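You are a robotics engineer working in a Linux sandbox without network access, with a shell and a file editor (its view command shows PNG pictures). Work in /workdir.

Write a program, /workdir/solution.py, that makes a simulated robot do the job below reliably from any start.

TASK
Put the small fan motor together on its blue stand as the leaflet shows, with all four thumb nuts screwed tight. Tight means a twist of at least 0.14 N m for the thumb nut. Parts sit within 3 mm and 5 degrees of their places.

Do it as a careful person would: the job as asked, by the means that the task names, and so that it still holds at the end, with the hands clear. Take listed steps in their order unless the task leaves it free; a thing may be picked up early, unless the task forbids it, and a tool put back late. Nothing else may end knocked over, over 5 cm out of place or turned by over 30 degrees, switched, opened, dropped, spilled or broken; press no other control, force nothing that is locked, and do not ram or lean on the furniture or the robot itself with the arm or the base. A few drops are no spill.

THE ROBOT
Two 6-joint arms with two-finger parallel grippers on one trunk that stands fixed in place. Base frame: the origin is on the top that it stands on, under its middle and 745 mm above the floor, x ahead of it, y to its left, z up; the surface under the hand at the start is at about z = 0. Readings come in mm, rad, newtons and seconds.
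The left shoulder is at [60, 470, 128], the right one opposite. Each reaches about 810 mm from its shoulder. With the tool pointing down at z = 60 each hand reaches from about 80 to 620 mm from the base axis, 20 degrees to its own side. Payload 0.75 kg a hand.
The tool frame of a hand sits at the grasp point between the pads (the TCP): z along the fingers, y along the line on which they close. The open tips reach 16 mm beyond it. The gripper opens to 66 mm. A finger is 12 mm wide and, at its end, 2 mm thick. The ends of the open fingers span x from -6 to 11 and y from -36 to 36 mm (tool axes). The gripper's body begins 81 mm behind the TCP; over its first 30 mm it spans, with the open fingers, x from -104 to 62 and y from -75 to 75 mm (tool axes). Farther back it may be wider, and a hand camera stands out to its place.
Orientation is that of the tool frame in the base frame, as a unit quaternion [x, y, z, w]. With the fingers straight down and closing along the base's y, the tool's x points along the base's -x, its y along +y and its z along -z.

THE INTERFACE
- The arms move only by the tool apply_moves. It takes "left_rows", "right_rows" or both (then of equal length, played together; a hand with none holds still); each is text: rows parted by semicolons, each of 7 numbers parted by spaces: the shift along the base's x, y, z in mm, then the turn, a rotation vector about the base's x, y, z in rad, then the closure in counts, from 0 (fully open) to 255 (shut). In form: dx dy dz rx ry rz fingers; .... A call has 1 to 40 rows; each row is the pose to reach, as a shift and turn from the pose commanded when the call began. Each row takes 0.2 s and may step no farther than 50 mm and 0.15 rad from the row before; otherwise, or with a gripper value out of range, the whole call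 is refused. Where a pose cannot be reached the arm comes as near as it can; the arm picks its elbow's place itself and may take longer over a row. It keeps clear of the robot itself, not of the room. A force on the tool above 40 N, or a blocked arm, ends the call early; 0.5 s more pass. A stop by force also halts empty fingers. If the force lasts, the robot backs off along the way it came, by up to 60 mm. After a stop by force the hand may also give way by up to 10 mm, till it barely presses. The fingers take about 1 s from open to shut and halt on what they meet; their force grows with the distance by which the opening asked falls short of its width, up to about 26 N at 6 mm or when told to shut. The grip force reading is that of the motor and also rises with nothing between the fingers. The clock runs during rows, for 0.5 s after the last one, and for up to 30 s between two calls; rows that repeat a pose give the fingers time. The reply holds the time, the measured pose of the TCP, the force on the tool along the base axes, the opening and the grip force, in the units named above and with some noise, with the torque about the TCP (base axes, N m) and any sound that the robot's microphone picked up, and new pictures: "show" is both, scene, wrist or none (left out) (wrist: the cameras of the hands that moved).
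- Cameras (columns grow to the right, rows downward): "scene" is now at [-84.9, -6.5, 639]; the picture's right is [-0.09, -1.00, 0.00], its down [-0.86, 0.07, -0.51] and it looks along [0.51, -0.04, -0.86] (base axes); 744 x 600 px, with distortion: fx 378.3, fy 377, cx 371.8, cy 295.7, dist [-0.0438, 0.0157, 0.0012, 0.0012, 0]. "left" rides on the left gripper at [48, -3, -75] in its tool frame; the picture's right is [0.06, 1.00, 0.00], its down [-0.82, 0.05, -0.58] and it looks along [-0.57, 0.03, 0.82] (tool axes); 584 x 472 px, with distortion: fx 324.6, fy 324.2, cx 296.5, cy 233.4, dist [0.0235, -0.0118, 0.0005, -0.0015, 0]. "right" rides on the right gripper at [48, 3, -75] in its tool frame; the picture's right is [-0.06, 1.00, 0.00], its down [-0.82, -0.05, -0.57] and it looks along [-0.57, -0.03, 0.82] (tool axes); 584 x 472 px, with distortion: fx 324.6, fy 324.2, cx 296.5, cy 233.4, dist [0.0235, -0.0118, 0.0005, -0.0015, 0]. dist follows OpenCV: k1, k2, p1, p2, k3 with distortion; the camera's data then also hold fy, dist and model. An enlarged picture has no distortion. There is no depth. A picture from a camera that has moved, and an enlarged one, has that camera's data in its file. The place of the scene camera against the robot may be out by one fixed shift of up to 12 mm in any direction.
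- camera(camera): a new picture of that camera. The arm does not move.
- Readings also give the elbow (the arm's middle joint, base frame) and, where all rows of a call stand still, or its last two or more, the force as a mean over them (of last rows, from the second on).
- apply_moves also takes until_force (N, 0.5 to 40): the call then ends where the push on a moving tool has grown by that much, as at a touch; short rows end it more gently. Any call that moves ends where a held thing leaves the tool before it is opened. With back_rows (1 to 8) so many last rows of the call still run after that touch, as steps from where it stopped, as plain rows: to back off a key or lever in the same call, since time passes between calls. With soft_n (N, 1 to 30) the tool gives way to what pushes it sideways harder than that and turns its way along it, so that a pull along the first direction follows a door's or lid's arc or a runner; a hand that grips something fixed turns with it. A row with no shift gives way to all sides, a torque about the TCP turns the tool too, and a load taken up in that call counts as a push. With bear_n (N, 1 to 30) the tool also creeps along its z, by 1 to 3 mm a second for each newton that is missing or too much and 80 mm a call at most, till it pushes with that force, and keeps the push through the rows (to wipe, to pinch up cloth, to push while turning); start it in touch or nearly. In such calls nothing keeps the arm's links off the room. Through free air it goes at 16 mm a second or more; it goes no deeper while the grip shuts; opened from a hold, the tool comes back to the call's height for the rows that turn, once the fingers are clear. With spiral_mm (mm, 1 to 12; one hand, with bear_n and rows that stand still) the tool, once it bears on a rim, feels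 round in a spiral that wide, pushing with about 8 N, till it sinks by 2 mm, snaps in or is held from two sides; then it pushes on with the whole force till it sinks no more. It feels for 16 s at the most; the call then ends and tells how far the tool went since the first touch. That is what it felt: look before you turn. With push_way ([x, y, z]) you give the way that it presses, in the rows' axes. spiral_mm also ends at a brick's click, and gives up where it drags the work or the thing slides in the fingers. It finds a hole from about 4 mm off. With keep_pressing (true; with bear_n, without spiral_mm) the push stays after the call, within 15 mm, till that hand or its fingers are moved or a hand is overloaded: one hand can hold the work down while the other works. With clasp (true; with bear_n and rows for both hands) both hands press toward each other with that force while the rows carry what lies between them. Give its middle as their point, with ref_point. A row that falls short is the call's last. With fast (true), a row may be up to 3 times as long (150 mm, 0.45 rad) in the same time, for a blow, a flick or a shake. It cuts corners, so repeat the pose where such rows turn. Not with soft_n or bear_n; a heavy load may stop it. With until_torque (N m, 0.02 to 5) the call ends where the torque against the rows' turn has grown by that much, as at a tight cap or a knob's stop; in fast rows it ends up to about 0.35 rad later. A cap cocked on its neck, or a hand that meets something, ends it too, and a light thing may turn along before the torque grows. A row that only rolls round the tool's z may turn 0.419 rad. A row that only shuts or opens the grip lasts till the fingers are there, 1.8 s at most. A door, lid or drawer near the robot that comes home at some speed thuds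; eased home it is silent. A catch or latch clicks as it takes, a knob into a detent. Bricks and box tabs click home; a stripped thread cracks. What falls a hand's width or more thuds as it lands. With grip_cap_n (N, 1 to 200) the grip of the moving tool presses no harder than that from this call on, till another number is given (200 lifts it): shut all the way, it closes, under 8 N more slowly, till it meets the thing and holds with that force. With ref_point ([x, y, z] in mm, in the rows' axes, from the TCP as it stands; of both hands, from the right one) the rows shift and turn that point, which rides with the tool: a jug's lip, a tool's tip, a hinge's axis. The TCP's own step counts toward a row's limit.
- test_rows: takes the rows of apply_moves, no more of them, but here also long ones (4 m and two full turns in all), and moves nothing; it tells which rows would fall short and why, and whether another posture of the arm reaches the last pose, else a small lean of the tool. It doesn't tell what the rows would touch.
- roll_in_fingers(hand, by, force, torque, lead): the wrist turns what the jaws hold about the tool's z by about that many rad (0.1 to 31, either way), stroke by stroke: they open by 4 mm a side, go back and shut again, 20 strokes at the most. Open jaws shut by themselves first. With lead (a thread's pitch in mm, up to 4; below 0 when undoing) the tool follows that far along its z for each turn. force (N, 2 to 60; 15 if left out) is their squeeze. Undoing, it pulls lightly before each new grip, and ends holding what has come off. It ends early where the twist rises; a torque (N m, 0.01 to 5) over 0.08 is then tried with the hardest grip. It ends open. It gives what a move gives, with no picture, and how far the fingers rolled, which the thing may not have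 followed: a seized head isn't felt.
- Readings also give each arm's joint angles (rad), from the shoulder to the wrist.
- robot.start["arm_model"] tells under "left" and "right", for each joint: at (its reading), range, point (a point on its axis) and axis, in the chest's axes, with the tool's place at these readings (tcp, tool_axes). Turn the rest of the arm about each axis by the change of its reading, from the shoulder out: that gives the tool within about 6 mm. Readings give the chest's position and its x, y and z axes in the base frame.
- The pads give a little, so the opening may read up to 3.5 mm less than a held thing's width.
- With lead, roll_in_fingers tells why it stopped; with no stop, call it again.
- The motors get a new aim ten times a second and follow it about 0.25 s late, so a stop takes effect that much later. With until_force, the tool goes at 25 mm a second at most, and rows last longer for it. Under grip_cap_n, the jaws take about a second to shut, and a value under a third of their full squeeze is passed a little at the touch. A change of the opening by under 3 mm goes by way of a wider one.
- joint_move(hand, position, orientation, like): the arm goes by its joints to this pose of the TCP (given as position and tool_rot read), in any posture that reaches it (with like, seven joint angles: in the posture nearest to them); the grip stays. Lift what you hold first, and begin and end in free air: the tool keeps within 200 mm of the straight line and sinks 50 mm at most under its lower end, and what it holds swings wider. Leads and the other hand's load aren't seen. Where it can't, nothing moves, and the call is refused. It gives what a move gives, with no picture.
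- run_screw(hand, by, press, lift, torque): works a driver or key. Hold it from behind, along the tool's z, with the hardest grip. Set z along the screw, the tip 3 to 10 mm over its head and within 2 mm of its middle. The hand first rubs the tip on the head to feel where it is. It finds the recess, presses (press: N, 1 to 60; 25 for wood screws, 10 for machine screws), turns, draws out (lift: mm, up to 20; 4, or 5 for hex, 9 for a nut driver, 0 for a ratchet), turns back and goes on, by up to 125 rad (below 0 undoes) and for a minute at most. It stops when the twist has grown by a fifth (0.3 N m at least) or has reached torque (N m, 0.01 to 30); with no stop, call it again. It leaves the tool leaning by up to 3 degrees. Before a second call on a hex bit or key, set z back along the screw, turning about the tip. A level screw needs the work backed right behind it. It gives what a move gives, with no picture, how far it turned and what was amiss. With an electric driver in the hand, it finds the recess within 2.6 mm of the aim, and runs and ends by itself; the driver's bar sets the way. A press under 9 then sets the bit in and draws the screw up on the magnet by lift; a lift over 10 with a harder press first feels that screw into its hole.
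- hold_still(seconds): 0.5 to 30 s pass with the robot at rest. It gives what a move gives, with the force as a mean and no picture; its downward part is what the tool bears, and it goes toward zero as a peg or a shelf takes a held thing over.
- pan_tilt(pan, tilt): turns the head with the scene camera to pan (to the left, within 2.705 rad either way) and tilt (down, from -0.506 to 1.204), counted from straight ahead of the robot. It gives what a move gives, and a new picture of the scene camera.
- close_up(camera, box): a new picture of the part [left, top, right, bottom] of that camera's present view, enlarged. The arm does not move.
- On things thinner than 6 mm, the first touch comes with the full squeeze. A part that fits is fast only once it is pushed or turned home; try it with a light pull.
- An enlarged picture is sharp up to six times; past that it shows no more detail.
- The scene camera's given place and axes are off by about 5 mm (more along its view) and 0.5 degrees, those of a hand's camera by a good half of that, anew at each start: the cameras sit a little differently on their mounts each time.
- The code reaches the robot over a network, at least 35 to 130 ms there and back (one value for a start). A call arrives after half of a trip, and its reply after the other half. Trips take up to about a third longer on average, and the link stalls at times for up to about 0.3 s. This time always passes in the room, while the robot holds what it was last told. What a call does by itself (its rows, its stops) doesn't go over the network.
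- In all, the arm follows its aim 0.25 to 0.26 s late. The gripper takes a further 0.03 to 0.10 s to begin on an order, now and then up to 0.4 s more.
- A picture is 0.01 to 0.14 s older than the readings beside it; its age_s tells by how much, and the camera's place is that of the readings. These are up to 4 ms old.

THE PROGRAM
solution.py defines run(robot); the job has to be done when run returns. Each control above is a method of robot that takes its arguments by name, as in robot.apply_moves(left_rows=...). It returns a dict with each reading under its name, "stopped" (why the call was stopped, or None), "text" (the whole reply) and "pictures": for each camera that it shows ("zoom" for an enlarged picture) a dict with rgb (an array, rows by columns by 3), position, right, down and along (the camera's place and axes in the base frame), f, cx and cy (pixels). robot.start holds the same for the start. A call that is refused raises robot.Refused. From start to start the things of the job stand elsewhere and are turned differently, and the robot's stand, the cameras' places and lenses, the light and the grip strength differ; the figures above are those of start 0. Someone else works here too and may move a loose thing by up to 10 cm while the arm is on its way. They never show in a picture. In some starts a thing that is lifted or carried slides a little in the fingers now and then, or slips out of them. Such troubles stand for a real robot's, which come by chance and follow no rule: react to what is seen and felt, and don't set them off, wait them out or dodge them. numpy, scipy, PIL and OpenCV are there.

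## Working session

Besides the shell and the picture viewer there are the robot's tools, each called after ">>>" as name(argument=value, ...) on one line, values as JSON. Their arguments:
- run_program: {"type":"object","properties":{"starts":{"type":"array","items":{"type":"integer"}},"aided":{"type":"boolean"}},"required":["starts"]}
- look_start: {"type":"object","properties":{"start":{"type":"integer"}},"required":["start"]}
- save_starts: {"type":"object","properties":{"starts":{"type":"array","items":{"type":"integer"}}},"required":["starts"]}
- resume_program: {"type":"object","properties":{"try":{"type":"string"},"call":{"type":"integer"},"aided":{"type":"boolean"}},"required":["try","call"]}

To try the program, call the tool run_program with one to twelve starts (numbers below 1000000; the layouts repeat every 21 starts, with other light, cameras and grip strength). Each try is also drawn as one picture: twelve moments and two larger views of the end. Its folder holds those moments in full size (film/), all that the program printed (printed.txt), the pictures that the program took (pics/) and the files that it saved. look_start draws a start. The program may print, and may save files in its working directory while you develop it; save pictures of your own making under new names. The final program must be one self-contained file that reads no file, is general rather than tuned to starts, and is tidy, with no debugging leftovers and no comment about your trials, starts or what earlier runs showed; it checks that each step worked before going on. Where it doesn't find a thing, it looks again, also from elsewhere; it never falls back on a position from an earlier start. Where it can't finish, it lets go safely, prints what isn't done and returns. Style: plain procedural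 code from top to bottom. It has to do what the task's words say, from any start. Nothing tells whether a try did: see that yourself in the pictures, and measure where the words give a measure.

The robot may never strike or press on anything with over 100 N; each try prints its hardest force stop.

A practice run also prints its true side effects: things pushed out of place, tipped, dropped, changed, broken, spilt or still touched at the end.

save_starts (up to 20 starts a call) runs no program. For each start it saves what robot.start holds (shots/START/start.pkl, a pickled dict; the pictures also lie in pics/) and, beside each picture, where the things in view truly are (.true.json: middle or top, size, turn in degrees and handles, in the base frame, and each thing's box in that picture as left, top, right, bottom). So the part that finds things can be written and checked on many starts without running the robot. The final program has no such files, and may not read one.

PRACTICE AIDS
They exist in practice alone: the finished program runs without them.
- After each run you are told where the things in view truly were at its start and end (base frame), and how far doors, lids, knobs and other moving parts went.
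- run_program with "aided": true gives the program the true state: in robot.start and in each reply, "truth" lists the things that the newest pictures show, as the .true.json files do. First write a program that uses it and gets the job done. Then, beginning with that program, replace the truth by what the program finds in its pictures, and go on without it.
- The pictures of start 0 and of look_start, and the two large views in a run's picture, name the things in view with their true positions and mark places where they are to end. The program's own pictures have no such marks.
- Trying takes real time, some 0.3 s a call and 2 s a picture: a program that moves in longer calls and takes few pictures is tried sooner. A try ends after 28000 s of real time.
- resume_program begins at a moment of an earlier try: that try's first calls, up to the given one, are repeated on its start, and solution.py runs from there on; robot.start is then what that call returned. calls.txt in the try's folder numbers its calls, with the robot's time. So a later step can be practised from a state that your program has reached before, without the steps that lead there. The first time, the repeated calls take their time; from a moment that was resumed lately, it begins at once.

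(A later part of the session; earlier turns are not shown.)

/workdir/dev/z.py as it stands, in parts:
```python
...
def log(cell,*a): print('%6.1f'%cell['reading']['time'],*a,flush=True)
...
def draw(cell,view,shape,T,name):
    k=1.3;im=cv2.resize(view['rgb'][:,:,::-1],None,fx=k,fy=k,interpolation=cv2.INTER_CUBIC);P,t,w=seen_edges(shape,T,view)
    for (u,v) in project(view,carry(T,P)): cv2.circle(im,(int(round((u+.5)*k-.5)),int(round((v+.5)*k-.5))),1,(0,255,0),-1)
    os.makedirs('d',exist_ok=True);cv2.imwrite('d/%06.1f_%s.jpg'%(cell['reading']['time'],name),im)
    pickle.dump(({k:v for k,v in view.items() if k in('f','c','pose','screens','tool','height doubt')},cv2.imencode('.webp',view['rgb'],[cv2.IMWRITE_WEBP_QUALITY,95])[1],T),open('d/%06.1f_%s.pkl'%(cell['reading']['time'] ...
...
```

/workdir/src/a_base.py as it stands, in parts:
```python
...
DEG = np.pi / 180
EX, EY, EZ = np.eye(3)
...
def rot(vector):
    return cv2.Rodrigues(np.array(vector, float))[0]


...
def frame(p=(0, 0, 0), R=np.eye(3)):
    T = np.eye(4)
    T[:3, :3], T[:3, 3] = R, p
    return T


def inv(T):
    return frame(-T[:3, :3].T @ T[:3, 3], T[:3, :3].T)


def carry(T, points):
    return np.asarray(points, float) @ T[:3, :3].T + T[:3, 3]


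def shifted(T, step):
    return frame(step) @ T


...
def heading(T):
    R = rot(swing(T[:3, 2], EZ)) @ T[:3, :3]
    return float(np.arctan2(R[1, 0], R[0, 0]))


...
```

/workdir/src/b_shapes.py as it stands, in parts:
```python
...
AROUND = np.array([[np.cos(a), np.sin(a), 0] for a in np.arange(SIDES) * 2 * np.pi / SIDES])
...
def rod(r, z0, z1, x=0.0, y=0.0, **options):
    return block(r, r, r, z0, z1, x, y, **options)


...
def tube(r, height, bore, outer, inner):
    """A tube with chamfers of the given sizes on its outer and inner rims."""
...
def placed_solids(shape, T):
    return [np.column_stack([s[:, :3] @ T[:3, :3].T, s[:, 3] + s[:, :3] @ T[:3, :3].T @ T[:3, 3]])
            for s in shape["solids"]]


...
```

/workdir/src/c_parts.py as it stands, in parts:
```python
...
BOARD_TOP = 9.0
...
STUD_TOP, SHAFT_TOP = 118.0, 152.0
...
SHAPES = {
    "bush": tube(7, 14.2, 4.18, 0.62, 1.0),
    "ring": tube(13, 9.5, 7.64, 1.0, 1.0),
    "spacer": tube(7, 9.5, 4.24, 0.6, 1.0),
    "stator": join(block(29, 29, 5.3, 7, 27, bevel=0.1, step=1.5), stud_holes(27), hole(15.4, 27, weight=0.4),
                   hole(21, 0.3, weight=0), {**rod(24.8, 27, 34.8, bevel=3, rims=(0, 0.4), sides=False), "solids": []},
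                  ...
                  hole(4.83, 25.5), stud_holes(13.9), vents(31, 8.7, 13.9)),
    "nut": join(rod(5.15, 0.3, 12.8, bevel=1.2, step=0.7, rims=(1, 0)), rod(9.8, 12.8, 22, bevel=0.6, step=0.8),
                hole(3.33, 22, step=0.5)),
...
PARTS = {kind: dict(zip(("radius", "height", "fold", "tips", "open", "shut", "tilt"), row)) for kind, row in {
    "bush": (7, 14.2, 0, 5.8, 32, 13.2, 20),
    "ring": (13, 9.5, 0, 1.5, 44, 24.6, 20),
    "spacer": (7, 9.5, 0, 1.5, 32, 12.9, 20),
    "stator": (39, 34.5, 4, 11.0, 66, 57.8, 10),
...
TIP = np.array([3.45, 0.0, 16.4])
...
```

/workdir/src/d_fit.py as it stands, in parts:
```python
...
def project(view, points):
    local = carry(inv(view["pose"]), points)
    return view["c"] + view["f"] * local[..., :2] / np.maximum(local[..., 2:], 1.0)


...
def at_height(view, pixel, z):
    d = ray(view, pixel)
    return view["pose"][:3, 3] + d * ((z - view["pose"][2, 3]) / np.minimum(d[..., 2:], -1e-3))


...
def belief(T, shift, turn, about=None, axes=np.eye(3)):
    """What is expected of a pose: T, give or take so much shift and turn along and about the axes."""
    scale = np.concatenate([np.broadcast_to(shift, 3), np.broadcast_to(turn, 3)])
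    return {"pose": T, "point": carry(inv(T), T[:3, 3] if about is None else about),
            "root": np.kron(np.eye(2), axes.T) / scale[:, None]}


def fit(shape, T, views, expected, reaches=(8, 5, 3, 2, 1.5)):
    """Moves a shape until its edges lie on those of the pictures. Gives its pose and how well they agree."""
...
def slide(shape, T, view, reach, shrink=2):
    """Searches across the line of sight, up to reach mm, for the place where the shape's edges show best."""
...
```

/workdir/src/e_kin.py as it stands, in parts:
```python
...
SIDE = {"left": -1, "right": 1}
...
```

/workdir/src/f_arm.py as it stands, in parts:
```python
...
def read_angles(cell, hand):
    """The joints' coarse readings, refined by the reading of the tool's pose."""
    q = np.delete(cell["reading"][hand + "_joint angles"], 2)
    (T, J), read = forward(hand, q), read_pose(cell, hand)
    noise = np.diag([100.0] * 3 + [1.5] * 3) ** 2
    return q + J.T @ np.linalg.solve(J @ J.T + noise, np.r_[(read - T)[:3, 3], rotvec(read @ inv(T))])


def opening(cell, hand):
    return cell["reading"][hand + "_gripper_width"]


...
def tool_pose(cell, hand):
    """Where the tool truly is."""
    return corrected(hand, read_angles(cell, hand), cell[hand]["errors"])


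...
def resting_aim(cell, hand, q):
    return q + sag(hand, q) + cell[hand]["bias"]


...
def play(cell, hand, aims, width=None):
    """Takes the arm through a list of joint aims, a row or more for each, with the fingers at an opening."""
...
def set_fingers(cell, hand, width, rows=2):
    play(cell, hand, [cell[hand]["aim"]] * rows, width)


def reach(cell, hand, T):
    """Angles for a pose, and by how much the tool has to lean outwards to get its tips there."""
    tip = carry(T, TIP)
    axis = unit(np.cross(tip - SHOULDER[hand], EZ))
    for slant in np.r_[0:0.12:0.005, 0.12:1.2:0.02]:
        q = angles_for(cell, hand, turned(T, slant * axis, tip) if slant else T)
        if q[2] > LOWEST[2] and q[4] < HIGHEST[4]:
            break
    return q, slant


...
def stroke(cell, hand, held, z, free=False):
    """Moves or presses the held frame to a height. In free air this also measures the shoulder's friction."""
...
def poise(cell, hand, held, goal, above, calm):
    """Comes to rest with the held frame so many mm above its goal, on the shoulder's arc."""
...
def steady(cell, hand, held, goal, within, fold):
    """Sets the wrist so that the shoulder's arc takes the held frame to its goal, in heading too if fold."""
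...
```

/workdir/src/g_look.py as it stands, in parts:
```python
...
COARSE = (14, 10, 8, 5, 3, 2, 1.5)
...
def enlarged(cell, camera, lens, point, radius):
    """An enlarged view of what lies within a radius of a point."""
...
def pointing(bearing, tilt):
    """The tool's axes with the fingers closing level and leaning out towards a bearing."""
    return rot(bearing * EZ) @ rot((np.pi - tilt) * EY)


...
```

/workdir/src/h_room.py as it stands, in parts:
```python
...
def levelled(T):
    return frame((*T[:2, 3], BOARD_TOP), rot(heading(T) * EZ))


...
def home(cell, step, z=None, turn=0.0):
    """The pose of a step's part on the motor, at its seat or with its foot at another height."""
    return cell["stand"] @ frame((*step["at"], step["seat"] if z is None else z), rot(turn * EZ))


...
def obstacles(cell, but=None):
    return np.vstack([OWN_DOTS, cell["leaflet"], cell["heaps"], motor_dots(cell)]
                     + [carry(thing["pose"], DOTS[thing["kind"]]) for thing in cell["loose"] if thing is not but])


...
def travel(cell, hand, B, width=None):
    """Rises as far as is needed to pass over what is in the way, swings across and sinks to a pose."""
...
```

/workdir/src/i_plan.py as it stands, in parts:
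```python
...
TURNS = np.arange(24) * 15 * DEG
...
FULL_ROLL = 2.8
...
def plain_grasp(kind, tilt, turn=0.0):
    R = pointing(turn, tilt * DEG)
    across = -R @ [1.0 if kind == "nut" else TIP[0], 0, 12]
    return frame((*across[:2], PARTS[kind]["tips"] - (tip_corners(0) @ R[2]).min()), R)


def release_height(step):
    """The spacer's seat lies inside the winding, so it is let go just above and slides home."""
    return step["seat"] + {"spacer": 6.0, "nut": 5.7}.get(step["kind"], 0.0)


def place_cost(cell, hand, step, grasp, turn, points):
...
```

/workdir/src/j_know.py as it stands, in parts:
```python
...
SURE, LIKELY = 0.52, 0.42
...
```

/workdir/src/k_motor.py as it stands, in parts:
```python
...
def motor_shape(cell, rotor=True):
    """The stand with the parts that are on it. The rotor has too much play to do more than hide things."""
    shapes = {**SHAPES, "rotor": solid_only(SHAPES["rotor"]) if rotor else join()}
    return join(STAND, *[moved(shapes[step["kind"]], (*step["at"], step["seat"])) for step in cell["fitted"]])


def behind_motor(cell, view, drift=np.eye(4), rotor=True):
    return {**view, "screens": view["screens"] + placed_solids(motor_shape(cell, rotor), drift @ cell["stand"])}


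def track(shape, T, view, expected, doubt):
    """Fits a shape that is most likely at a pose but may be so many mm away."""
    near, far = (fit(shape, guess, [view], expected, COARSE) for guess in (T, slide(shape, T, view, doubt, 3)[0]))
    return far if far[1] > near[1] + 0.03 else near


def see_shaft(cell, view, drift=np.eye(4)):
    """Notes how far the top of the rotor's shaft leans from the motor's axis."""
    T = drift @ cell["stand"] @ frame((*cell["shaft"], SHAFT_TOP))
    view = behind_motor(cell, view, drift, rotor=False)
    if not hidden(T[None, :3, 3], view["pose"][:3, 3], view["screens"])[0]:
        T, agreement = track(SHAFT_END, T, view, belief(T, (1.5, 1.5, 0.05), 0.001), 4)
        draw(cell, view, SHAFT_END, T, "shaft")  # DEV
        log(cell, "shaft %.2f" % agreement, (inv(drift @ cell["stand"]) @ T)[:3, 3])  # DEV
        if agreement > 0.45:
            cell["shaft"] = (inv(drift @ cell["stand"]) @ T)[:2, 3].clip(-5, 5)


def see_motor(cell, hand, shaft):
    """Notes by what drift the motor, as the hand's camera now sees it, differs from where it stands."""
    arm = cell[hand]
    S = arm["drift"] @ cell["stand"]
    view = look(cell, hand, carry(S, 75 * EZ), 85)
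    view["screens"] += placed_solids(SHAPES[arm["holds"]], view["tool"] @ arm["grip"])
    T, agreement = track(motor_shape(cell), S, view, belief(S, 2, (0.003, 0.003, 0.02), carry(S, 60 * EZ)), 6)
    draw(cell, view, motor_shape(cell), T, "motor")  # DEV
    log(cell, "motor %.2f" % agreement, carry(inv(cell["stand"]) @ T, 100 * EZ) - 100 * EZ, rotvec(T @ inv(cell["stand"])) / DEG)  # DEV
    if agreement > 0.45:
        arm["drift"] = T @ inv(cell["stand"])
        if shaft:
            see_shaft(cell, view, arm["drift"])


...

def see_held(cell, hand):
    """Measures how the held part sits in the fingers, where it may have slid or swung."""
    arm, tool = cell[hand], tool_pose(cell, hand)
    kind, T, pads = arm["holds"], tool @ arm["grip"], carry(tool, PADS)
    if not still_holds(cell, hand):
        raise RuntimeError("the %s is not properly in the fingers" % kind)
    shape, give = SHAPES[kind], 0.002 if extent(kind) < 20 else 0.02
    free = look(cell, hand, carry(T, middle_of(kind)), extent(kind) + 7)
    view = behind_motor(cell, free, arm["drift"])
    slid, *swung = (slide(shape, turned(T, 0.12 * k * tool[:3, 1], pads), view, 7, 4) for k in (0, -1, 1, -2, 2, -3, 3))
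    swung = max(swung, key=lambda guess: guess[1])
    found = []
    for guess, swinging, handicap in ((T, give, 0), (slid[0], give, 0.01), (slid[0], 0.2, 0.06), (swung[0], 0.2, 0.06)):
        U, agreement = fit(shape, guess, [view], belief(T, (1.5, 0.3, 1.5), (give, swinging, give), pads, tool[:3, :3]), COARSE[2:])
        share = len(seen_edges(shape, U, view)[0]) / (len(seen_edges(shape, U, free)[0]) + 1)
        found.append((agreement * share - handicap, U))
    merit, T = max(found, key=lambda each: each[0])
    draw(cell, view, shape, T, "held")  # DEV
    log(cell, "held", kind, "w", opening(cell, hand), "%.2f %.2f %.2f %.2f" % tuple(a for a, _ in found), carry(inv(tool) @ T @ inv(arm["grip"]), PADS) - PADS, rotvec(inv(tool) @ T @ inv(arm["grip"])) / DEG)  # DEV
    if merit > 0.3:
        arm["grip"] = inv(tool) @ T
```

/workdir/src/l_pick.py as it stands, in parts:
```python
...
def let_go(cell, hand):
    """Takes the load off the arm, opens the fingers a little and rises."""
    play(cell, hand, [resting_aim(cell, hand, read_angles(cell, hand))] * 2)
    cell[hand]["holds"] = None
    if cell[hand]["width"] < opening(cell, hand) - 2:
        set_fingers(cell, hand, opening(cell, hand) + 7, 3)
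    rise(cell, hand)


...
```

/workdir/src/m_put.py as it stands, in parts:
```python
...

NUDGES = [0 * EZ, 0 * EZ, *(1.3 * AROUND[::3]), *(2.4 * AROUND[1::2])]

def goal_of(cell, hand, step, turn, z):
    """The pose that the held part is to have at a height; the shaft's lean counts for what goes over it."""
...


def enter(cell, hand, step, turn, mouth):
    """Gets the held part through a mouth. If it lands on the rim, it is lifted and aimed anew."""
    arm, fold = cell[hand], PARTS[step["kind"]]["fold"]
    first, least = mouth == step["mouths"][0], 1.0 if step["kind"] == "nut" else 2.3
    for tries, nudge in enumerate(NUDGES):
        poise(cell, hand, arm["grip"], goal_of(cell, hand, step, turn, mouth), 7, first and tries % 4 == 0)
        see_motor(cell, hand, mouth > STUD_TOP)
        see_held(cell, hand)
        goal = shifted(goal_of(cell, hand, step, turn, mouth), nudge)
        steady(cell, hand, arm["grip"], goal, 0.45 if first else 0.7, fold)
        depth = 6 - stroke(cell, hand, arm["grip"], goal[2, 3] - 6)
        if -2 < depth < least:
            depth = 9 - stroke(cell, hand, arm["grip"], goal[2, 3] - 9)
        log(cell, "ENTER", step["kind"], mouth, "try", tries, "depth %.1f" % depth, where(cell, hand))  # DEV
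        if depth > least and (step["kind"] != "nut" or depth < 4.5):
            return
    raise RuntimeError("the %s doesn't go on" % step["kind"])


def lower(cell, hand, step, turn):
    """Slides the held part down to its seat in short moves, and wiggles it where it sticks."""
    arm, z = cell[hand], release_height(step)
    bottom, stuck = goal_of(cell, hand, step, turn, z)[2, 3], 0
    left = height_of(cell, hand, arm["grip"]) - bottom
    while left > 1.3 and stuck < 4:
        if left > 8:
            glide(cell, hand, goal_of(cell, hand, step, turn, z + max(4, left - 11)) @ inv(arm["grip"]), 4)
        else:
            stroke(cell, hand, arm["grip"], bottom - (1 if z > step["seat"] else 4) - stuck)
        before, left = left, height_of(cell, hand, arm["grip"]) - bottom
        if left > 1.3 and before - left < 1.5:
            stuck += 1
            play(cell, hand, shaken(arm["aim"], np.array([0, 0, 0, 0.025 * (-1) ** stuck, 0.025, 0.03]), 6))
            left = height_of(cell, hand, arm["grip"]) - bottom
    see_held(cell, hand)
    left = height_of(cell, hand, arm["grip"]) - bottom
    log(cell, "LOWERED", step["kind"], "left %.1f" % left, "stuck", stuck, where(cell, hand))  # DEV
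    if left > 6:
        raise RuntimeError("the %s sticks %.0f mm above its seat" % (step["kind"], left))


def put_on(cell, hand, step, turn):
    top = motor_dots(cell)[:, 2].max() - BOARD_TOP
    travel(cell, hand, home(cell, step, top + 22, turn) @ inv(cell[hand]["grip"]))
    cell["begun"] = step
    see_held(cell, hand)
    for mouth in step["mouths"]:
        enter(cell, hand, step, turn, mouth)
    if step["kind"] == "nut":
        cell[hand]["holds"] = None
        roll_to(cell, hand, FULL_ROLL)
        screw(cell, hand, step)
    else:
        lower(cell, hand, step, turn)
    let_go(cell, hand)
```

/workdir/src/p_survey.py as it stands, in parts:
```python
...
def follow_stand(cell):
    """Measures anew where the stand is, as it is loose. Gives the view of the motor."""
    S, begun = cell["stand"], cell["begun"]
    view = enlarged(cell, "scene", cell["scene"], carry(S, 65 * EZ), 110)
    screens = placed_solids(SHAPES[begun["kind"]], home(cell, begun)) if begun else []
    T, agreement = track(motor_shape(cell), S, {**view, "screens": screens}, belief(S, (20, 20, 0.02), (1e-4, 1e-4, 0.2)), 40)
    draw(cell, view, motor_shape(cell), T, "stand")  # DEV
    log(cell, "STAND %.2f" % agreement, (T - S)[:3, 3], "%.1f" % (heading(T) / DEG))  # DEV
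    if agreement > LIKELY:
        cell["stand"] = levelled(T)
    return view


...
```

```bash
cd /workdir && cat > src/n_nut.py <<'E'
# ---------------------------------------------------------------- screwing a thumb nut down

TIPS = frame((0.7, 0, TIP[2]), pointing(0, 0))
ROLL_STIFFNESS = 9.0
TIGHT, WELL_TIGHT = 0.155, 0.19


def roll_to(cell, hand, angle):
    """Turns the last joint alone; a growing angle screws a nut on."""
    play(cell, hand, [np.r_[cell[hand]["aim"][:5], SIDE[hand] * angle]])


def twist(cell, hand):
    """The last joint's torque in N m, friction included: as it is read, and from how far the joint trails its aim."""
    trail = SIDE[hand] * (cell[hand]["aim"] - read_angles(cell, hand))[5]
    return (ROLL_STIFFNESS * trail + cell["reading"][hand + "_torque"][2]) / 2


def see_nut(cell, hand, step, z):
    """Looks at a nut that is about so high on its stud. Gives its pose and its height."""
    arm = cell[hand]
    view = see_motor(cell, hand)
    T = arm["drift"] @ home(cell, step, z)
    seen, agreement = max((fit(SHAPES["nut"], shifted(T, rise * EZ), [behind_motor(cell, view, arm["drift"])],
                               belief(T, (0.1, 0.1, 3), 0.001), COARSE[2:]) for rise in (0, -2, 2)), key=lambda found: found[1])
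    draw(cell, view, SHAPES["nut"], seen, "nut")  # DEV
    log(cell, "nut %.2f" % agreement, (seen - T)[:2, 3], "z %.1f" % (z + (seen - T)[2, 3]), "in hand", carry(inv(view["tool"]) @ seen, 17 * EZ))  # DEV
    if agreement < 0.3:
        raise RuntimeError("the nut is not on its stud")
    return seen, z + (seen - T)[2, 3]


def reach_back(cell, hand, step, z, leeway):
    """Lets go of a nut, swings back above it, where the fingers clear the shaft, and sinks round it again."""
    ease(cell, hand)
    set_fingers(cell, hand, 25, 3)
    for tries in range(5):
        above = (cell[hand]["drift"] @ home(cell, step, z + 24))[2, 3]
        if stroke(cell, hand, TIPS, above) < -4:
            stroke(cell, hand, TIPS, above + 5)
        roll_to(cell, hand, -FULL_ROLL)
        nut, z = see_nut(cell, hand, step, z)
        goal = frame(carry(nut, (12.7 + leeway) * EZ), rot(heading(tool_pose(cell, hand) @ TIPS) * EZ))
        steady(cell, hand, TIPS, goal, leeway / 2, False)
        short = stroke(cell, hand, TIPS, goal[2, 3], True)
        if short > leeway:
            short = stroke(cell, hand, TIPS, goal[2, 3] - 1)
        log(cell, "round nut short %.1f" % short, (tool_pose(cell, hand) @ TIPS - goal)[:2, 3])  # DEV
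        if abs(short) < leeway + 0.2 * tries:
            return z
    raise RuntimeError("the fingers don't get round a nut")


def run_down(cell, hand, checks, idle):
    """One stroke of the wrist, in so many parts. Tells whether the twist rose, as it does on the seat."""
    set_fingers(cell, hand, 13)
    for angle in np.linspace(-FULL_ROLL, FULL_ROLL, checks + 1)[1:]:
        roll_to(cell, hand, angle)
        log(cell, "  run %.1f twist %.3f" % (angle, twist(cell, hand)), cell["reading"][hand + "_torque"][2], opening(cell, hand))  # DEV
        if twist(cell, hand) > np.median(idle) + 0.055:
            return True
        idle.append(twist(cell, hand))
    return False


def tighten(cell, hand, idle):
    """Turns a seated nut in small steps with the hardest grip. Gives the twist that it bore beyond the idle one."""
    set_fingers(cell, hand, 0)
    twists = [0.0, 0.0]
    for angle in -FULL_ROLL + np.r_[0.04:0.9:0.04]:
        roll_to(cell, hand, angle)
        twists.append(twist(cell, hand) - np.median(idle))
        log(cell, "  tighten %.2f twist %.3f" % (angle, twists[-1]), cell["reading"][hand + "_torque"][2], opening(cell, hand))  # DEV
        if np.mean(twists[-2:]) > WELL_TIGHT:
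            return np.mean(twists[-2:])
        if opening(cell, hand) < 17:
            break
    return np.convolve(twists, np.ones(4) / 4).max()


def screw(cell, hand, step, z):
    """Runs a nut down stroke by stroke from a height, and tightens it."""
    idle, seated = [0.045, 0.045], False
    for _ in range(14):
        z = reach_back(cell, hand, step, np.clip(z, step["seat"], release_height(step)), 1.6 if seated else 2.2)
        if seated:
            borne = tighten(cell, hand, idle)
            if borne > TIGHT and z < step["seat"] + 1.8:
                log(cell, "TIGHT", step["at"], "%.3f idle %.3f" % (borne, np.median(idle)), "grip", cell["reading"][hand + "_finger_force"])  # DEV
                cell["tight"].append(step)
                return
            seated = borne > 0.06
        else:
            seated = run_down(cell, hand, 2 if z > step["seat"] + 2 and len(idle) < 9 else 8, idle)
    raise RuntimeError("a nut doesn't get tight")


def resume_nut(cell, step, z):
    """Goes back to a nut that is on its stud but not yet tight."""
    grasp, points = plain_grasp("nut", 0), obstacles(cell)
    cost, hand, turn = min((place_cost(cell, hand, step, grasp, turn, points), hand, turn) for hand in SIDE for turn in TURNS)
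    if cost == np.inf:
        raise RuntimeError("no hand reaches a nut")
    cell[hand]["drift"] = frame()
    travel(cell, hand, home(cell, step, SHAFT_TOP + 10, turn) @ grasp, 25)
    see_motor(cell, hand)
    poise(cell, hand, TIPS, cell[hand]["drift"] @ home(cell, step, z + 14, turn), 14, True)
    screw(cell, hand, step, z)
    let_go(cell, hand)


E
python3 - <<'E'
def sub(p,*pairs):
    s=open(p).read()
    for a,b in zip(pairs[::2],pairs[1::2]):
        assert s.count(a)==1,(p,a,s.count(a))
        s=s.replace(a,b)
    open(p,'w').write(s)
open('dev/sub.py','w').write('''def sub(p,*pairs):
    s=open(p).read()
    for a,b in zip(pairs[::2],pairs[1::2]):
        assert s.count(a)==1,(p,a,s.count(a))
        s=s.replace(a,b)
    open(p,'w').write(s)
''')
sub('src/c_parts.py','tube(7, 14.2, 4.18, 0.62, 1.0)','tube(7.03, 14, 4.2, 0.65, 1.0)','tube(13, 9.5, 7.64, 1.0, 1.0)','tube(13, 9, 7.68, 1.0, 1.0)',
 'tube(7, 9.5, 4.24, 0.6, 1.0)','tube(7, 9, 4.28, 0.6, 1.0)','rod(9.8, 12.8','rod(9.9, 12.8','(7, 14.2, 0,','(7, 14, 0,','(13, 9.5, 0,','(13, 9, 0,','(7, 9.5, 0,','(7, 9, 0,')
sub('src/k_motor.py','def see_motor(cell, hand, shaft):','def see_motor(cell, hand):',
 '''    view["screens"] += placed_solids(SHAPES[arm["holds"]], view["tool"] @ arm["grip"])
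''','''    if arm["holds"]:
        view["screens"] += placed_solids(SHAPES[arm["holds"]], view["tool"] @ arm["grip"])
''','''    if agreement > 0.45:
        arm["drift"] = T @ inv(cell["stand"])
        if shaft:
            see_shaft(cell, view, arm["drift"])
''','''    if agreement < 0.2:
        raise RuntimeError("the motor is not where it stood")
    if agreement > 0.42:
        arm["drift"] = T @ inv(cell["stand"])
    return view
''','differs from where it stands."""','differs from where it stands. Gives the view."""')
sub('src/m_put.py','NUDGES = [0 * EZ, 0 * EZ, *(1.3 * AROUND[::3]), *(2.4 * AROUND[1::2])]',
'''# Offsets of the aim for one try after another, along and across the camera's line of sight.
NUDGES = [(0, 0), (-0.9, 0), (0.9, 0), (0, 0), (-1.8, 0), (1.8, 0), (0, 1.2), (0, -1.2), (-1.4, 1.4), (1.4, -1.4),
          (-1.4, -1.4), (1.4, 1.4)]''',
'''        see_motor(cell, hand, mouth > STUD_TOP)
        see_held(cell, hand)
        goal = shifted(goal_of(cell, hand, step, turn, mouth), nudge)
''','''        view = see_motor(cell, hand)
        if mouth > STUD_TOP:
            see_shaft(cell, view, arm["drift"])
        see_held(cell, hand)
        across = view["tool"][:3, 1]
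        goal = shifted(goal_of(cell, hand, step, turn, mouth), nudge[0] * np.cross(across, EZ) + nudge[1] * across)
''','stuck < 4:','stuck < 7:','4) - stuck)','4) - min(stuck, 3))',
'''    cell["begun"] = step
    see_held(cell, hand)
''','''    see_held(cell, hand)
    see_motor(cell, hand)
    cell["begun"] = step
''','screw(cell, hand, step)','screw(cell, hand, step, release_height(step) - 1)')
sub('src/l_pick.py','''    play(cell, hand, [resting_aim(cell, hand, read_angles(cell, hand))] * 2)
''','''    ease(cell, hand)
''','Takes the load off the arm, opens the fingers a little and rises.','Stops pressing, opens the fingers a little and rises.')
sub('src/f_arm.py','''def reach(cell, hand, T):''','''def ease(cell, hand):
    """Takes the load off an arm that presses on something."""
    play(cell, hand, [resting_aim(cell, hand, read_angles(cell, hand))] * 2)


def reach(cell, hand, T):''')
sub('src/p_survey.py','''    S, begun = cell["stand"], cell["begun"]
    view = enlarged(cell, "scene", cell["scene"], carry(S, 65 * EZ), 110)
    screens = placed_solids(SHAPES[begun["kind"]], home(cell, begun)) if begun else []
    T, agreement = track(motor_shape(cell), S, {**view, "screens": screens}, belief(S, (20, 20, 0.02), (1e-4, 1e-4, 0.2)), 40)
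    draw(cell, view, motor_shape(cell), T, "stand")  # DEV
    log(cell, "STAND %.2f" % agreement, (T - S)[:3, 3], "%.1f" % (heading(T) / DEG))  # DEV
    if agreement > LIKELY:
        cell["stand"] = levelled(T)
    return view
''','''    S, begun, shape = cell["stand"], cell["begun"], motor_shape(cell)
    for _ in range(2):
        view = enlarged(cell, "scene", cell["scene"], carry(S, 65 * EZ), 110)
        screens = placed_solids(SHAPES[begun["kind"]], home({"stand": S}, begun)) if begun else []
        T, agreement = track(shape, S, {**view, "screens": screens}, belief(S, (20, 20, 0.02), (1e-4, 1e-4, 0.2)), 25)
        draw(cell, view, shape, T, "stand")  # DEV
        log(cell, "STAND %.2f" % agreement, (T - cell["stand"])[:3, 3], "%.1f" % (heading(T) / DEG))  # DEV
        if agreement > 0.38:
            cell["stand"] = levelled(T)
            return view
        wide = enlarged(cell, "scene", cell["scene"], carry(S, 65 * EZ), 200)
        T = max((slide(shape, S @ frame(R=rot(turn * DEG * EZ)), wide, 120) for turn in range(-100, 101, 5)),
                key=lambda guess: guess[1])[0]
        S = levelled(frame(at_height(wide, project(wide, T[:3, 3]), BOARD_TOP), T[:3, :3]))
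    raise RuntimeError("the motor is not to be found")
''')
E
python3 build.py dev/z.py MAXT=7
```

```text
(no output)
```

>>> run_program(starts=[0,1,2,3,4,5,6,7], aided=true)

```text
start 0: the program ran to its end; ended at 2348 s after 1634 calls; force stops 0; side effects: none; picture: runs/025_start0/film.png
truly, at the start (base frame, mm): bronze bush middle [421.0, 113.0, 16.0], turned 125.0 degrees; felt oil ring middle [482.0, 20.0, 14.0], turned -1.0 degrees; bronze bush middle [459.0, 61.0, 16.0], turned 116.0 degrees; felt oil ring middle [261.0, 268.0, 14.0], turned -3.0 degrees; copper wound stator middle [278.0, 175.0, 26.0], turned 3.0 degrees; rotor middle [178.0, -207.0, 59.0], turned 99.0 degrees; shaft spacer middle [452.0, 359.0, 5.0], turned 79.0 degrees; end bell middle [101.0, 72.0, 9.0], turned 11.0 degrees; round vented cover middle [479.0, -285.0, 19.0], turned -72.0 degrees; thumb nut middle [275.0, 90.0, 20.0], turned 87.0 degrees; thumb nut middle [489.0, -110.0, 20.0], turned 100.0 degrees; thumb nut middle [292.0, -235.0, 20.0], turned -117.0 degrees; thumb nut middle [446.0, -29.0, 20.0], turned 162.0 degrees; motor stand middle [353.0, 20.0, 68.0], turned -90.0 degrees; motor parts board middle [363.0, 20.0, 13.0], turned -90.0 degrees; motor leaflet middle [621.0, 17.0, 133.0], turned -93.0 degrees
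truly, at the end (base frame, mm): bronze bush middle [356.0, 17.0, 108.0], turned 154.0 degrees; felt oil ring middle [356.0, 17.0, 52.0], turned -63.0 degrees; bronze bush middle [356.0, 17.0, 50.0], turned 57.0 degrees; felt oil ring middle [356.0, 17.0, 109.0], turned -52.0 degrees; copper wound stator middle [356.0, 17.0, 77.0], turned -3.0 degrees; rotor middle [356.0, 17.0, 103.0], turned 93.0 degrees; shaft spacer middle [356.0, 17.0, 92.0], turned 33.0 degrees; end bell middle [356.0, 17.0, 96.0], turned -3.0 degrees; round vented cover middle [357.0, 17.0, 118.0], turned -3.0 degrees; thumb nut middle [334.0, 42.0, 130.0], turned -33.0 degrees; thumb nut middle [379.0, -8.0, 130.0], turned 141.0 degrees; thumb nut middle [331.0, -6.0, 130.0], turned 21.0 degrees; thumb nut middle [382.0, 40.0, 130.0], turned -126.0 degrees; yellow t-shirt middle [311.0, 558.0, 32.0], its own corners (two of the hem, then the upper outer ends) [[290.0, 615.0, 1.0], [337.0, 565.0, 1.0], [301.0, 452.0, 4.0], [275.0, 530.0, 1.0]], the middle of its top edge [278.0, 543.0, 59.0], 18% lying open; green shorts middle [600.0, 515.0, 31.0], its own corners (two of the hem, then the upper outer ends) [[638.0, 484.0, 1.0], [675.0, 581.0, 2.0], [484.0, 580.0, 2.0], [559.0, 461.0, 2.0]], the middle of its top edge [500.0, 428.0, 1.0], 22% lying open

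start 1: the program ran to its end; ended at 1916 s after 1377 calls; force stops 0; side effects: none; picture: runs/025_start1/film.png
truly, at the start (base frame, mm): bronze bush middle [514.0, 309.0, 7.0], turned 89.0 degrees; felt oil ring middle [349.0, 176.0, 14.0], turned -47.0 degrees; bronze bush middle [261.0, -80.0, 16.0], turned 45.0 degrees; felt oil ring middle [245.0, -16.0, 14.0], turned -10.0 degrees; copper wound stator middle [393.0, 401.0, 22.0], turned -170.0 degrees; rotor middle [193.0, 93.0, 59.0], turned -33.0 degrees; shaft spacer middle [257.0, 369.0, 14.0], turned 178.0 degrees; end bell middle [482.0, 401.0, 14.0], turned -101.0 degrees; round vented cover middle [243.0, -218.0, 22.0], turned 85.0 degrees; thumb nut middle [321.0, -200.0, 20.0], turned 5.0 degrees; thumb nut middle [423.0, -210.0, 20.0], turned -32.0 degrees; thumb nut middle [179.0, 164.0, 11.0], turned -145.0 degrees; thumb nut middle [379.0, -153.0, 20.0], turned -111.0 degrees; motor stand middle [353.0, 70.0, 68.0], turned -90.0 degrees; motor parts board middle [363.0, 70.0, 13.0], turned -90.0 degrees; motor leaflet middle [630.0, 193.0, 133.0], turned -90.0 degrees
truly, at the end (base frame, mm): bronze bush middle [353.0, 70.0, 108.0], turned -143.0 degrees; felt oil ring middle [353.0, 70.0, 109.0], turned -30.0 degrees; copper wound stator middle [353.0, 70.0, 77.0], turned 90.0 degrees; rotor middle [353.0, 71.0, 103.0], turned -9.0 degrees; shaft spacer middle [353.0, 71.0, 92.0], turned 130.0 degrees; end bell middle [353.0, 70.0, 96.0], turned 90.0 degrees; round vented cover middle [353.0, 70.0, 118.0], turned 90.0 degrees; thumb nut middle [329.0, 46.0, 130.0], turned -171.0 degrees; thumb nut middle [377.0, 46.0, 130.0], turned 147.0 degrees; thumb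 nut middle [377.0, 94.0, 130.0], turned -17.0 degrees; thumb nut middle [329.0, 94.0, 130.0], turned 67.0 degrees; yellow t-shirt middle [311.0, 608.0, 32.0], its own corners (two of the hem, then the upper outer ends) [[290.0, 665.0, 1.0], [337.0, 615.0, 1.0], [301.0, 502.0, 4.0], [275.0, 580.0, 1.0]], the middle of its top edge [278.0, 593.0, 59.0], 18% lying open

start 2: the program ran to its end; ended at 693 s after 469 calls; force stops 1, the hardest at 40 N; side effects: none; picture: runs/025_start2/film.png
truly, at the start (base frame, mm): bronze bush middle [471.0, -70.0, 16.0], turned -131.0 degrees; felt oil ring middle [401.0, 188.0, 14.0], turned 92.0 degrees; bronze bush middle [442.0, -150.0, 16.0], turned 85.0 degrees; felt oil ring middle [333.0, -84.0, 14.0], turned 41.0 degrees; copper wound stator middle [154.0, 331.0, 17.0], turned -179.0 degrees; rotor middle [188.0, -15.0, 59.0], turned -79.0 degrees; shaft spacer middle [481.0, 29.0, 14.0], turned -13.0 degrees; end bell middle [209.0, 203.0, 14.0], turned -5.0 degrees; round vented cover middle [433.0, -287.0, 20.0], turned -80.0 degrees; thumb nut middle [446.0, 24.0, 20.0], turned 136.0 degrees; thumb nut middle [269.0, -17.0, 20.0], turned 54.0 degrees; thumb nut middle [410.0, -120.0, 20.0], turned 1.0 degrees; thumb nut middle [139.0, 37.0, 11.0], turned -141.0 degrees; motor stand middle [353.0, 20.0, 68.0], turned -90.0 degrees; motor parts board middle [363.0, 20.0, 13.0], turned -90.0 degrees; motor leaflet middle [627.0, 38.0, 133.0], turned -91.0 degrees
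truly, at the end (base frame, mm): bronze bush middle [353.0, 20.0, 50.0], turned -161.0 degrees; felt oil ring middle [352.0, 21.0, 52.0], turned 120.0 degrees; bronze bush middle [442.0, -150.0, 16.0], turned 85.0 degrees; felt oil ring middle [333.0, -84.0, 14.0], turned 41.0 degrees; copper wound stator middle [141.0, 359.0, 17.0], turned 173.0 degrees; rotor middle [188.0, -15.0, 59.0], turned -79.0 degrees; shaft spacer middle [481.0, 29.0, 14.0], turned -13.0 degrees; end bell middle [209.0, 203.0, 14.0], turned -5.0 degrees; round vented cover middle [433.0, -287.0, 20.0], turned -80.0 degrees; thumb nut middle [446.0, 24.0, 20.0], turned 136.0 degrees; thumb nut middle [269.0, -17.0, 20.0], turned 54.0 degrees; thumb nut middle [410.0, -120.0, 20.0], turned 1.0 degrees; thumb nut middle [139.0, 37.0, 11.0], turned -141.0 degrees; yellow t-shirt middle [311.0, 558.0, 32.0], its own corners (two of the hem, then the upper outer ends) [[290.0, 615.0, 1.0], [337.0, 565.0, 1.0], [301.0, 452.0, 4.0], [275.0, 530.0, 1.0]], the middle of its top edge [278.0, 543.0, 59.0], 18% lying open

start 3: the program ran to its end; ended at 1866 s after 1353 calls; force stops 0; side effects: none; picture: runs/025_start3/film.png
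truly, at the start (base frame, mm): bronze bush middle [169.0, 96.0, 7.0], turned -70.0 degrees; felt oil ring middle [169.0, 155.0, 5.0], turned -114.0 degrees; bronze bush middle [141.0, 18.0, 7.0], turned -38.0 degrees; felt oil ring middle [441.0, -84.0, 14.0], turned 45.0 degrees; copper wound stator middle [421.0, 250.0, 26.0], turned 68.0 degrees; rotor middle [268.0, 102.0, 68.0], turned 98.0 degrees; shaft spacer middle [287.0, 355.0, 5.0], turned 65.0 degrees; end bell middle [509.0, 282.0, 14.0], turned 167.0 degrees; round vented cover middle [403.0, -210.0, 22.0], turned -179.0 degrees; thumb nut middle [261.0, -267.0, 20.0], turned -146.0 degrees; thumb nut middle [383.0, -130.0, 20.0], turned -62.0 degrees; thumb nut middle [483.0, 92.0, 20.0], turned -160.0 degrees; thumb nut middle [360.0, -81.0, 20.0], turned 46.0 degrees; motor stand middle [353.0, 20.0, 68.0], turned -90.0 degrees; motor parts board middle [363.0, 20.0, 13.0], turned -90.0 degrees; motor leaflet middle [616.0, 3.0, 133.0], turned -91.0 degrees
truly, at the end (base frame, mm): felt oil ring middle [353.0, 20.0, 109.0], turned 0.0 degrees; copper wound stator middle [353.0, 21.0, 77.0], turned 0.0 degrees; rotor middle [353.0, 21.0, 103.0], turned 94.0 degrees; shaft spacer middle [353.0, 21.0, 92.0], turned -13.0 degrees; end bell middle [353.0, 21.0, 96.0], turned 90.0 degrees; round vented cover middle [353.0, 21.0, 118.0], turned 180.0 degrees; thumb nut middle [377.0, -4.0, 130.0], turned -12.0 degrees; thumb nut middle [329.0, -4.0, 130.0], turned 66.0 degrees; thumb nut middle [329.0, 44.0, 130.0], turned -30.0 degrees; thumb nut middle [377.0, 44.0, 130.0], turned 178.0 degrees; yellow t-shirt middle [311.0, 558.0, 32.0], its own corners (two of the hem, then the upper outer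 ends) [[290.0, 615.0, 1.0], [337.0, 565.0, 1.0], [301.0, 452.0, 4.0], [275.0, 530.0, 1.0]], the middle of its top edge [278.0, 543.0, 59.0], 18% lying open; green shorts middle [600.0, 515.0, 31.0], its own corners (two of the hem, then the upper outer ends) [[638.0, 484.0, 1.0], [675.0, 581.0, 2.0], [484.0, 580.0, 2.0], [559.0, 461.0, 2.0]], the middle of its top edge [500.0, 428.0, 1.0], 22% lying open

start 4: the program ran to its end; ended at 1837 s after 1310 calls; force stops 0; side effects: none; picture: runs/025_start4/film.png
truly, at the start (base frame, mm): bronze bush middle [229.0, 35.0, 16.0], turned 130.0 degrees; felt oil ring middle [479.0, 254.0, 14.0], turned -85.0 degrees; bronze bush middle [321.0, 285.0, 16.0], turned -17.0 degrees; felt oil ring middle [458.0, 37.0, 14.0], turned 138.0 degrees; copper wound stator middle [350.0, -67.0, 26.0], turned 140.0 degrees; rotor middle [475.0, 150.0, 68.0], turned -95.0 degrees; shaft spacer middle [181.0, 209.0, 5.0], turned 142.0 degrees; end bell middle [320.0, 406.0, 14.0], turned 1.0 degrees; round vented cover middle [510.0, -215.0, 18.0], turned 52.0 degrees; thumb nut middle [334.0, -220.0, 20.0], turned 0.0 degrees; thumb nut middle [195.0, -124.0, 11.0], turned 86.0 degrees; thumb nut middle [264.0, 148.0, 20.0], turned -123.0 degrees; thumb nut middle [282.0, -99.0, 20.0], turned -24.0 degrees; motor stand middle [353.0, 70.0, 68.0], turned -90.0 degrees; motor parts board middle [363.0, 70.0, 13.0], turned -90.0 degrees; motor leaflet middle [615.0, 91.0, 133.0], turned -89.0 degrees
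truly, at the end (base frame, mm): felt oil ring middle [354.0, 70.0, 109.0], turned -97.0 degrees; bronze bush middle [354.0, 70.0, 108.0], turned 0.0 degrees; copper wound stator middle [354.0, 70.0, 77.0], turned 90.0 degrees; rotor middle [354.0, 71.0, 103.0], turned -112.0 degrees; end bell middle [354.0, 70.0, 96.0], turned -90.0 degrees; round vented cover middle [354.0, 70.0, 118.0], turned 90.0 degrees; thumb nut middle [330.0, 46.0, 130.0], turned 169.0 degrees; thumb nut middle [378.0, 46.0, 130.0], turned -137.0 degrees; thumb nut middle [330.0, 94.0, 130.0], turned 30.0 degrees; thumb nut middle [378.0, 94.0, 130.0], turned 146.0 degrees; yellow t-shirt middle [311.0, 608.0, 32.0], its own corners (two of the hem, then the upper outer ends) [[290.0, 665.0, 1.0], [337.0, 615.0, 1.0], [301.0, 502.0, 4.0], [275.0, 580.0, 1.0]], the middle of its top edge [278.0, 593.0, 59.0], 18% lying open

start 5: the program ran to its end; ended at 1178 s after 773 calls; force stops 1, the hardest at 40 N; side effects: none; picture: runs/025_start5/film.png
truly, at the start (base frame, mm): bronze bush middle [169.0, 144.0, 7.0], turned -13.0 degrees; felt oil ring middle [245.0, -4.0, 14.0], turned -105.0 degrees; bronze bush middle [281.0, 307.0, 16.0], turned -161.0 degrees; felt oil ring middle [364.0, 195.0, 14.0], turned 46.0 degrees; copper wound stator middle [371.0, 435.0, 17.0], turned -35.0 degrees; rotor middle [462.0, 26.0, 68.0], turned 63.0 degrees; shaft spacer middle [208.0, 365.0, 5.0], turned -4.0 degrees; end bell middle [249.0, 194.0, 18.0], turned -110.0 degrees; round vented cover middle [330.0, -249.0, 19.0], turned -68.0 degrees; thumb nut middle [164.0, -133.0, 11.0], turned -5.0 degrees; thumb nut middle [418.0, -279.0, 11.0], turned 118.0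 degrees; thumb nut middle [485.0, 118.0, 20.0], turned -167.0 degrees; thumb nut middle [160.0, -56.0, 11.0], turned -77.0 degrees; motor stand middle [353.0, 70.0, 68.0], turned -90.0 degrees; motor parts board middle [363.0, 70.0, 13.0], turned -90.0 degrees; motor leaflet middle [622.0, 29.0, 133.0], turned -93.0 degrees
truly, at the end (base frame, mm): bronze bush middle [190.0, 50.0, 7.0], turned 15.0 degrees; felt oil ring middle [245.0, -6.0, 14.0], turned -105.0 degrees; felt oil ring middle [355.0, 65.0, 52.0], turned 98.0 degrees; copper wound stator middle [355.0, 66.0, 77.0], turned -92.0 degrees; rotor middle [355.0, 65.0, 103.0], turned 45.0 degrees; shaft spacer middle [205.0, 374.0, 5.0], turned -4.0 degrees; end bell middle [250.0, 192.0, 18.0], turned -110.0 degrees; round vented cover middle [331.0, -251.0, 19.0], turned -69.0 degrees; thumb nut middle [164.0, -133.0, 11.0], turned -5.0 degrees; thumb nut middle [418.0, -279.0, 11.0], turned 118.0 degrees; thumb nut middle [485.0, 116.0, 20.0], turned -167.0 degrees; thumb nut middle [160.0, -56.0, 11.0], turned -77.0 degrees

start 6: the program crashed; ended at 154 s after 135 calls; force stops 0; side effects: none; picture: runs/025_start6/film.png
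truly, at the start (base frame, mm): bronze bush middle [460.0, 91.0, 16.0], turned 20.0 degrees; felt oil ring middle [171.0, -59.0, 5.0], turned -4.0 degrees; bronze bush middle [178.0, 361.0, 7.0], turned 10.0 degrees; felt oil ring middle [413.0, 406.0, 5.0], turned 84.0 degrees; copper wound stator middle [374.0, 166.0, 26.0], turned 80.0 degrees; rotor middle [403.0, -157.0, 68.0], turned 0.0 degrees; shaft spacer middle [242.0, 11.0, 14.0], turned 105.0 degrees; end bell middle [218.0, 217.0, 14.0], turned 3.0 degrees; round vented cover middle [335.0, -287.0, 22.0], turned -145.0 degrees; thumb nut middle [444.0, -66.0, 20.0], turned 63.0 degrees; thumb nut middle [476.0, -237.0, 20.0], turned 24.0 degrees; thumb nut middle [182.0, 29.0, 11.0], turned 130.0 degrees; thumb nut middle [486.0, 42.0, 20.0], turned -147.0 degrees; motor stand middle [353.0, 20.0, 68.0], turned -90.0 degrees; motor parts board middle [363.0, 20.0, 13.0], turned -90.0 degrees; motor leaflet middle [619.0, -30.0, 133.0], turned -88.0 degrees
truly, at the end (base frame, mm): bronze bush middle [351.0, 20.0, 51.0], turned 51.0 degrees; felt oil ring middle [171.0, -59.0, 5.0], turned -4.0 degrees; bronze bush middle [168.0, 447.0, 7.0], turned 12.0 degrees; felt oil ring middle [413.0, 406.0, 5.0], turned 84.0 degrees; copper wound stator middle [374.0, 166.0, 26.0], turned 80.0 degrees; rotor middle [403.0, -157.0, 68.0], turned 0.0 degrees; shaft spacer middle [242.0, 11.0, 14.0], turned 105.0 degrees; end bell middle [218.0, 217.0, 14.0], turned 3.0 degrees; round vented cover middle [335.0, -287.0, 22.0], turned -145.0 degrees; thumb nut middle [444.0, -66.0, 20.0], turned 63.0 degrees; thumb nut middle [476.0, -237.0, 20.0], turned 24.0 degrees; thumb nut middle [182.0, 29.0, 11.0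], turned 130.0 degrees; thumb nut middle [486.0, 42.0, 20.0], turned -147.0 degrees; yellow t-shirt middle [311.0, 558.0, 32.0], its own corners (two of the hem, then the upper outer ends) [[290.0, 615.0, 1.0], [337.0, 565.0, 1.0], [301.0, 452.0, 4.0], [275.0, 530.0, 1.0]], the middle of its top edge [278.0, 543.0, 59.0], 18% lying open
1 bus(171,449)58 spa(245,13)78 rot(408,-155)62 rin(175,-57)75 rin(416,408)69 bus?(181,362)75 lacking []
 144.4 travel left to [ 81.4 471.2 178. ] room 35 z 178
 152.6 inspect bush 0.43 [170.6 448.8   7.1] [-4.   4.2  2.1] lean 45
 152.6 PLAN bush {'hand': 'left', 'tilt': 35, 'width': 32, 'direct': np.True_} turn 330 cost 26
 152.6 travel left to [175.1 448.4  58.9] room 20 z 159
 152.6 TROUBLE row 5 steps farther than a row can; nothing moved do_step>pick>reach_round>travel>follow>play>ask>ask>call>_answer
Setback: row 5 steps farther than a row can; nothing moved
 152.6 TROUBLE row 5 steps farther than a row can; nothing moved free_hands>let_go>ease>play>ask>ask>call>_answer
Setback: row 5 steps farther than a row can; nothing moved
 152.6 TROUBLE row 5 steps farther than a row can; nothing moved free_hands>let_go>ease>play>ask>ask>call>_answer
Setback: row 5 steps farther than a row can; nothing moved
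 152.6 TROUBLE row 5 steps farther than a row can; nothing moved free_hands>let_go>ease>play>ask>ask>call>_answer
Setback: row 5 steps farther than a row can; nothing moved
 152.6 TROUBLE row 5 steps farther than a row can; nothing moved free_hands>let_go>ease>play>ask>ask>call>_answer
Setback: row 5 steps farther than a row can; nothing moved
Traceback (most recent call last):
  File "solution.py", line 1853, in run
    free_hands(cell)
    ~~~~~~~~~~^^^^^^
  File "solution.py", line 1800, in free_hands
    let_go(cell, hand)
    ~~~~~~^^^^^^^^^^^^
  File "solution.py", line 1312, in let_go
    ease(cell, hand)
    ~~~~^^^^^^^^^^^^
  File "solution.py", line 602, in ease
    play(cell, hand, [resting_aim(cell, hand, read_angles(cell, hand))] * 2)
    ~~~~^^^^^^^^^^^^^^^^^^^^^^^^^^^^^^^^^^^^^^^^^^^^^^^^^^^^^^^^^^^^^^^^^^^^
  File "solution.py", line 591, in play
    reply = ask(cell, "apply_moves", **{hand + "_rows": "; ".join(rows)})
  File "solution.py", line 1899, in ask
    r=_ask(cell,control,**a)
  File "solution.py", line 501, in ask
    reply = getattr(cell["robot"], control)(**arguments)
Refused: row 5 steps farther than a row can; nothing moved

start 7: the program ran to its end; ended at 2037 s after 1526 calls; force stops 0; side effects: none; picture: runs/025_start7/film.png
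truly, at the start (base frame, mm): bronze bush middle [177.0, 214.0, 7.0], turned 26.0 degrees; felt oil ring middle [248.0, 140.0, 14.0], turned -74.0 degrees; bronze bush middle [386.0, 411.0, 7.0], turned 135.0 degrees; felt oil ring middle [180.0, 170.0, 5.0], turned 110.0 degrees; copper wound stator middle [549.0, 288.0, 17.0], turned 135.0 degrees; rotor middle [181.0, -83.0, 59.0], turned -174.0 degrees; shaft spacer middle [264.0, 39.0, 14.0], turned -37.0 degrees; end bell middle [396.0, 318.0, 14.0], turned 10.0 degrees; round vented cover middle [406.0, -243.0, 22.0], turned -22.0 degrees; thumb nut middle [216.0, -115.0, 9.0], turned 107.0 degrees; thumb nut middle [170.0, -231.0, 11.0], turned -26.0 degrees; thumb nut middle [246.0, -221.0, 20.0], turned 81.0 degrees; thumb nut middle [321.0, -265.0, 20.0], turned 104.0 degrees; motor stand middle [353.0, 20.0, 68.0], turned -90.0 degrees; motor parts board middle [363.0, 20.0, 13.0], turned -90.0 degrees; motor leaflet middle [616.0, 0.0, 133.0], turned -89.0 degrees
truly, at the end (base frame, mm): bronze bush middle [355.0, 18.0, 108.0], turned 118.0 degrees; copper wound stator middle [355.0, 18.0, 77.0], turned 178.0 degrees; rotor middle [355.0, 18.0, 103.0], turned 169.0 degrees; end bell middle [355.0, 18.0, 96.0], turned -92.0 degrees; round vented cover middle [355.0, 18.0, 118.0], turned -2.0 degrees; thumb nut middle [379.0, 41.0, 130.0], turned -144.0 degrees; thumb nut middle [378.0, -7.0, 130.0], turned 18.0 degrees; thumb nut middle [330.0, -5.0, 130.0], turned -137.0 degrees; thumb nut middle [331.0, 43.0, 130.0], turned -77.0 degrees; yellow t-shirt middle [311.0, 558.0, 32.0], its own corners (two of the hem, then the upper outer ends) [[290.0, 615.0, 1.0], [337.0, 565.0, 1.0], [301.0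, 452.0, 4.0], [275.0, 530.0, 1.0]], the middle of its top edge [278.0, 543.0, 59.0], 18% lying open; green shorts middle [601.0, 514.0, 31.0], its own corners (two of the hem, then the upper outer ends) [[638.0, 483.0, 1.0], [675.0, 580.0, 2.0], [484.0, 580.0, 2.0], [559.0, 461.0, 2.0]], the middle of its top edge [500.0, 428.0, 1.0], 22% lying open
```

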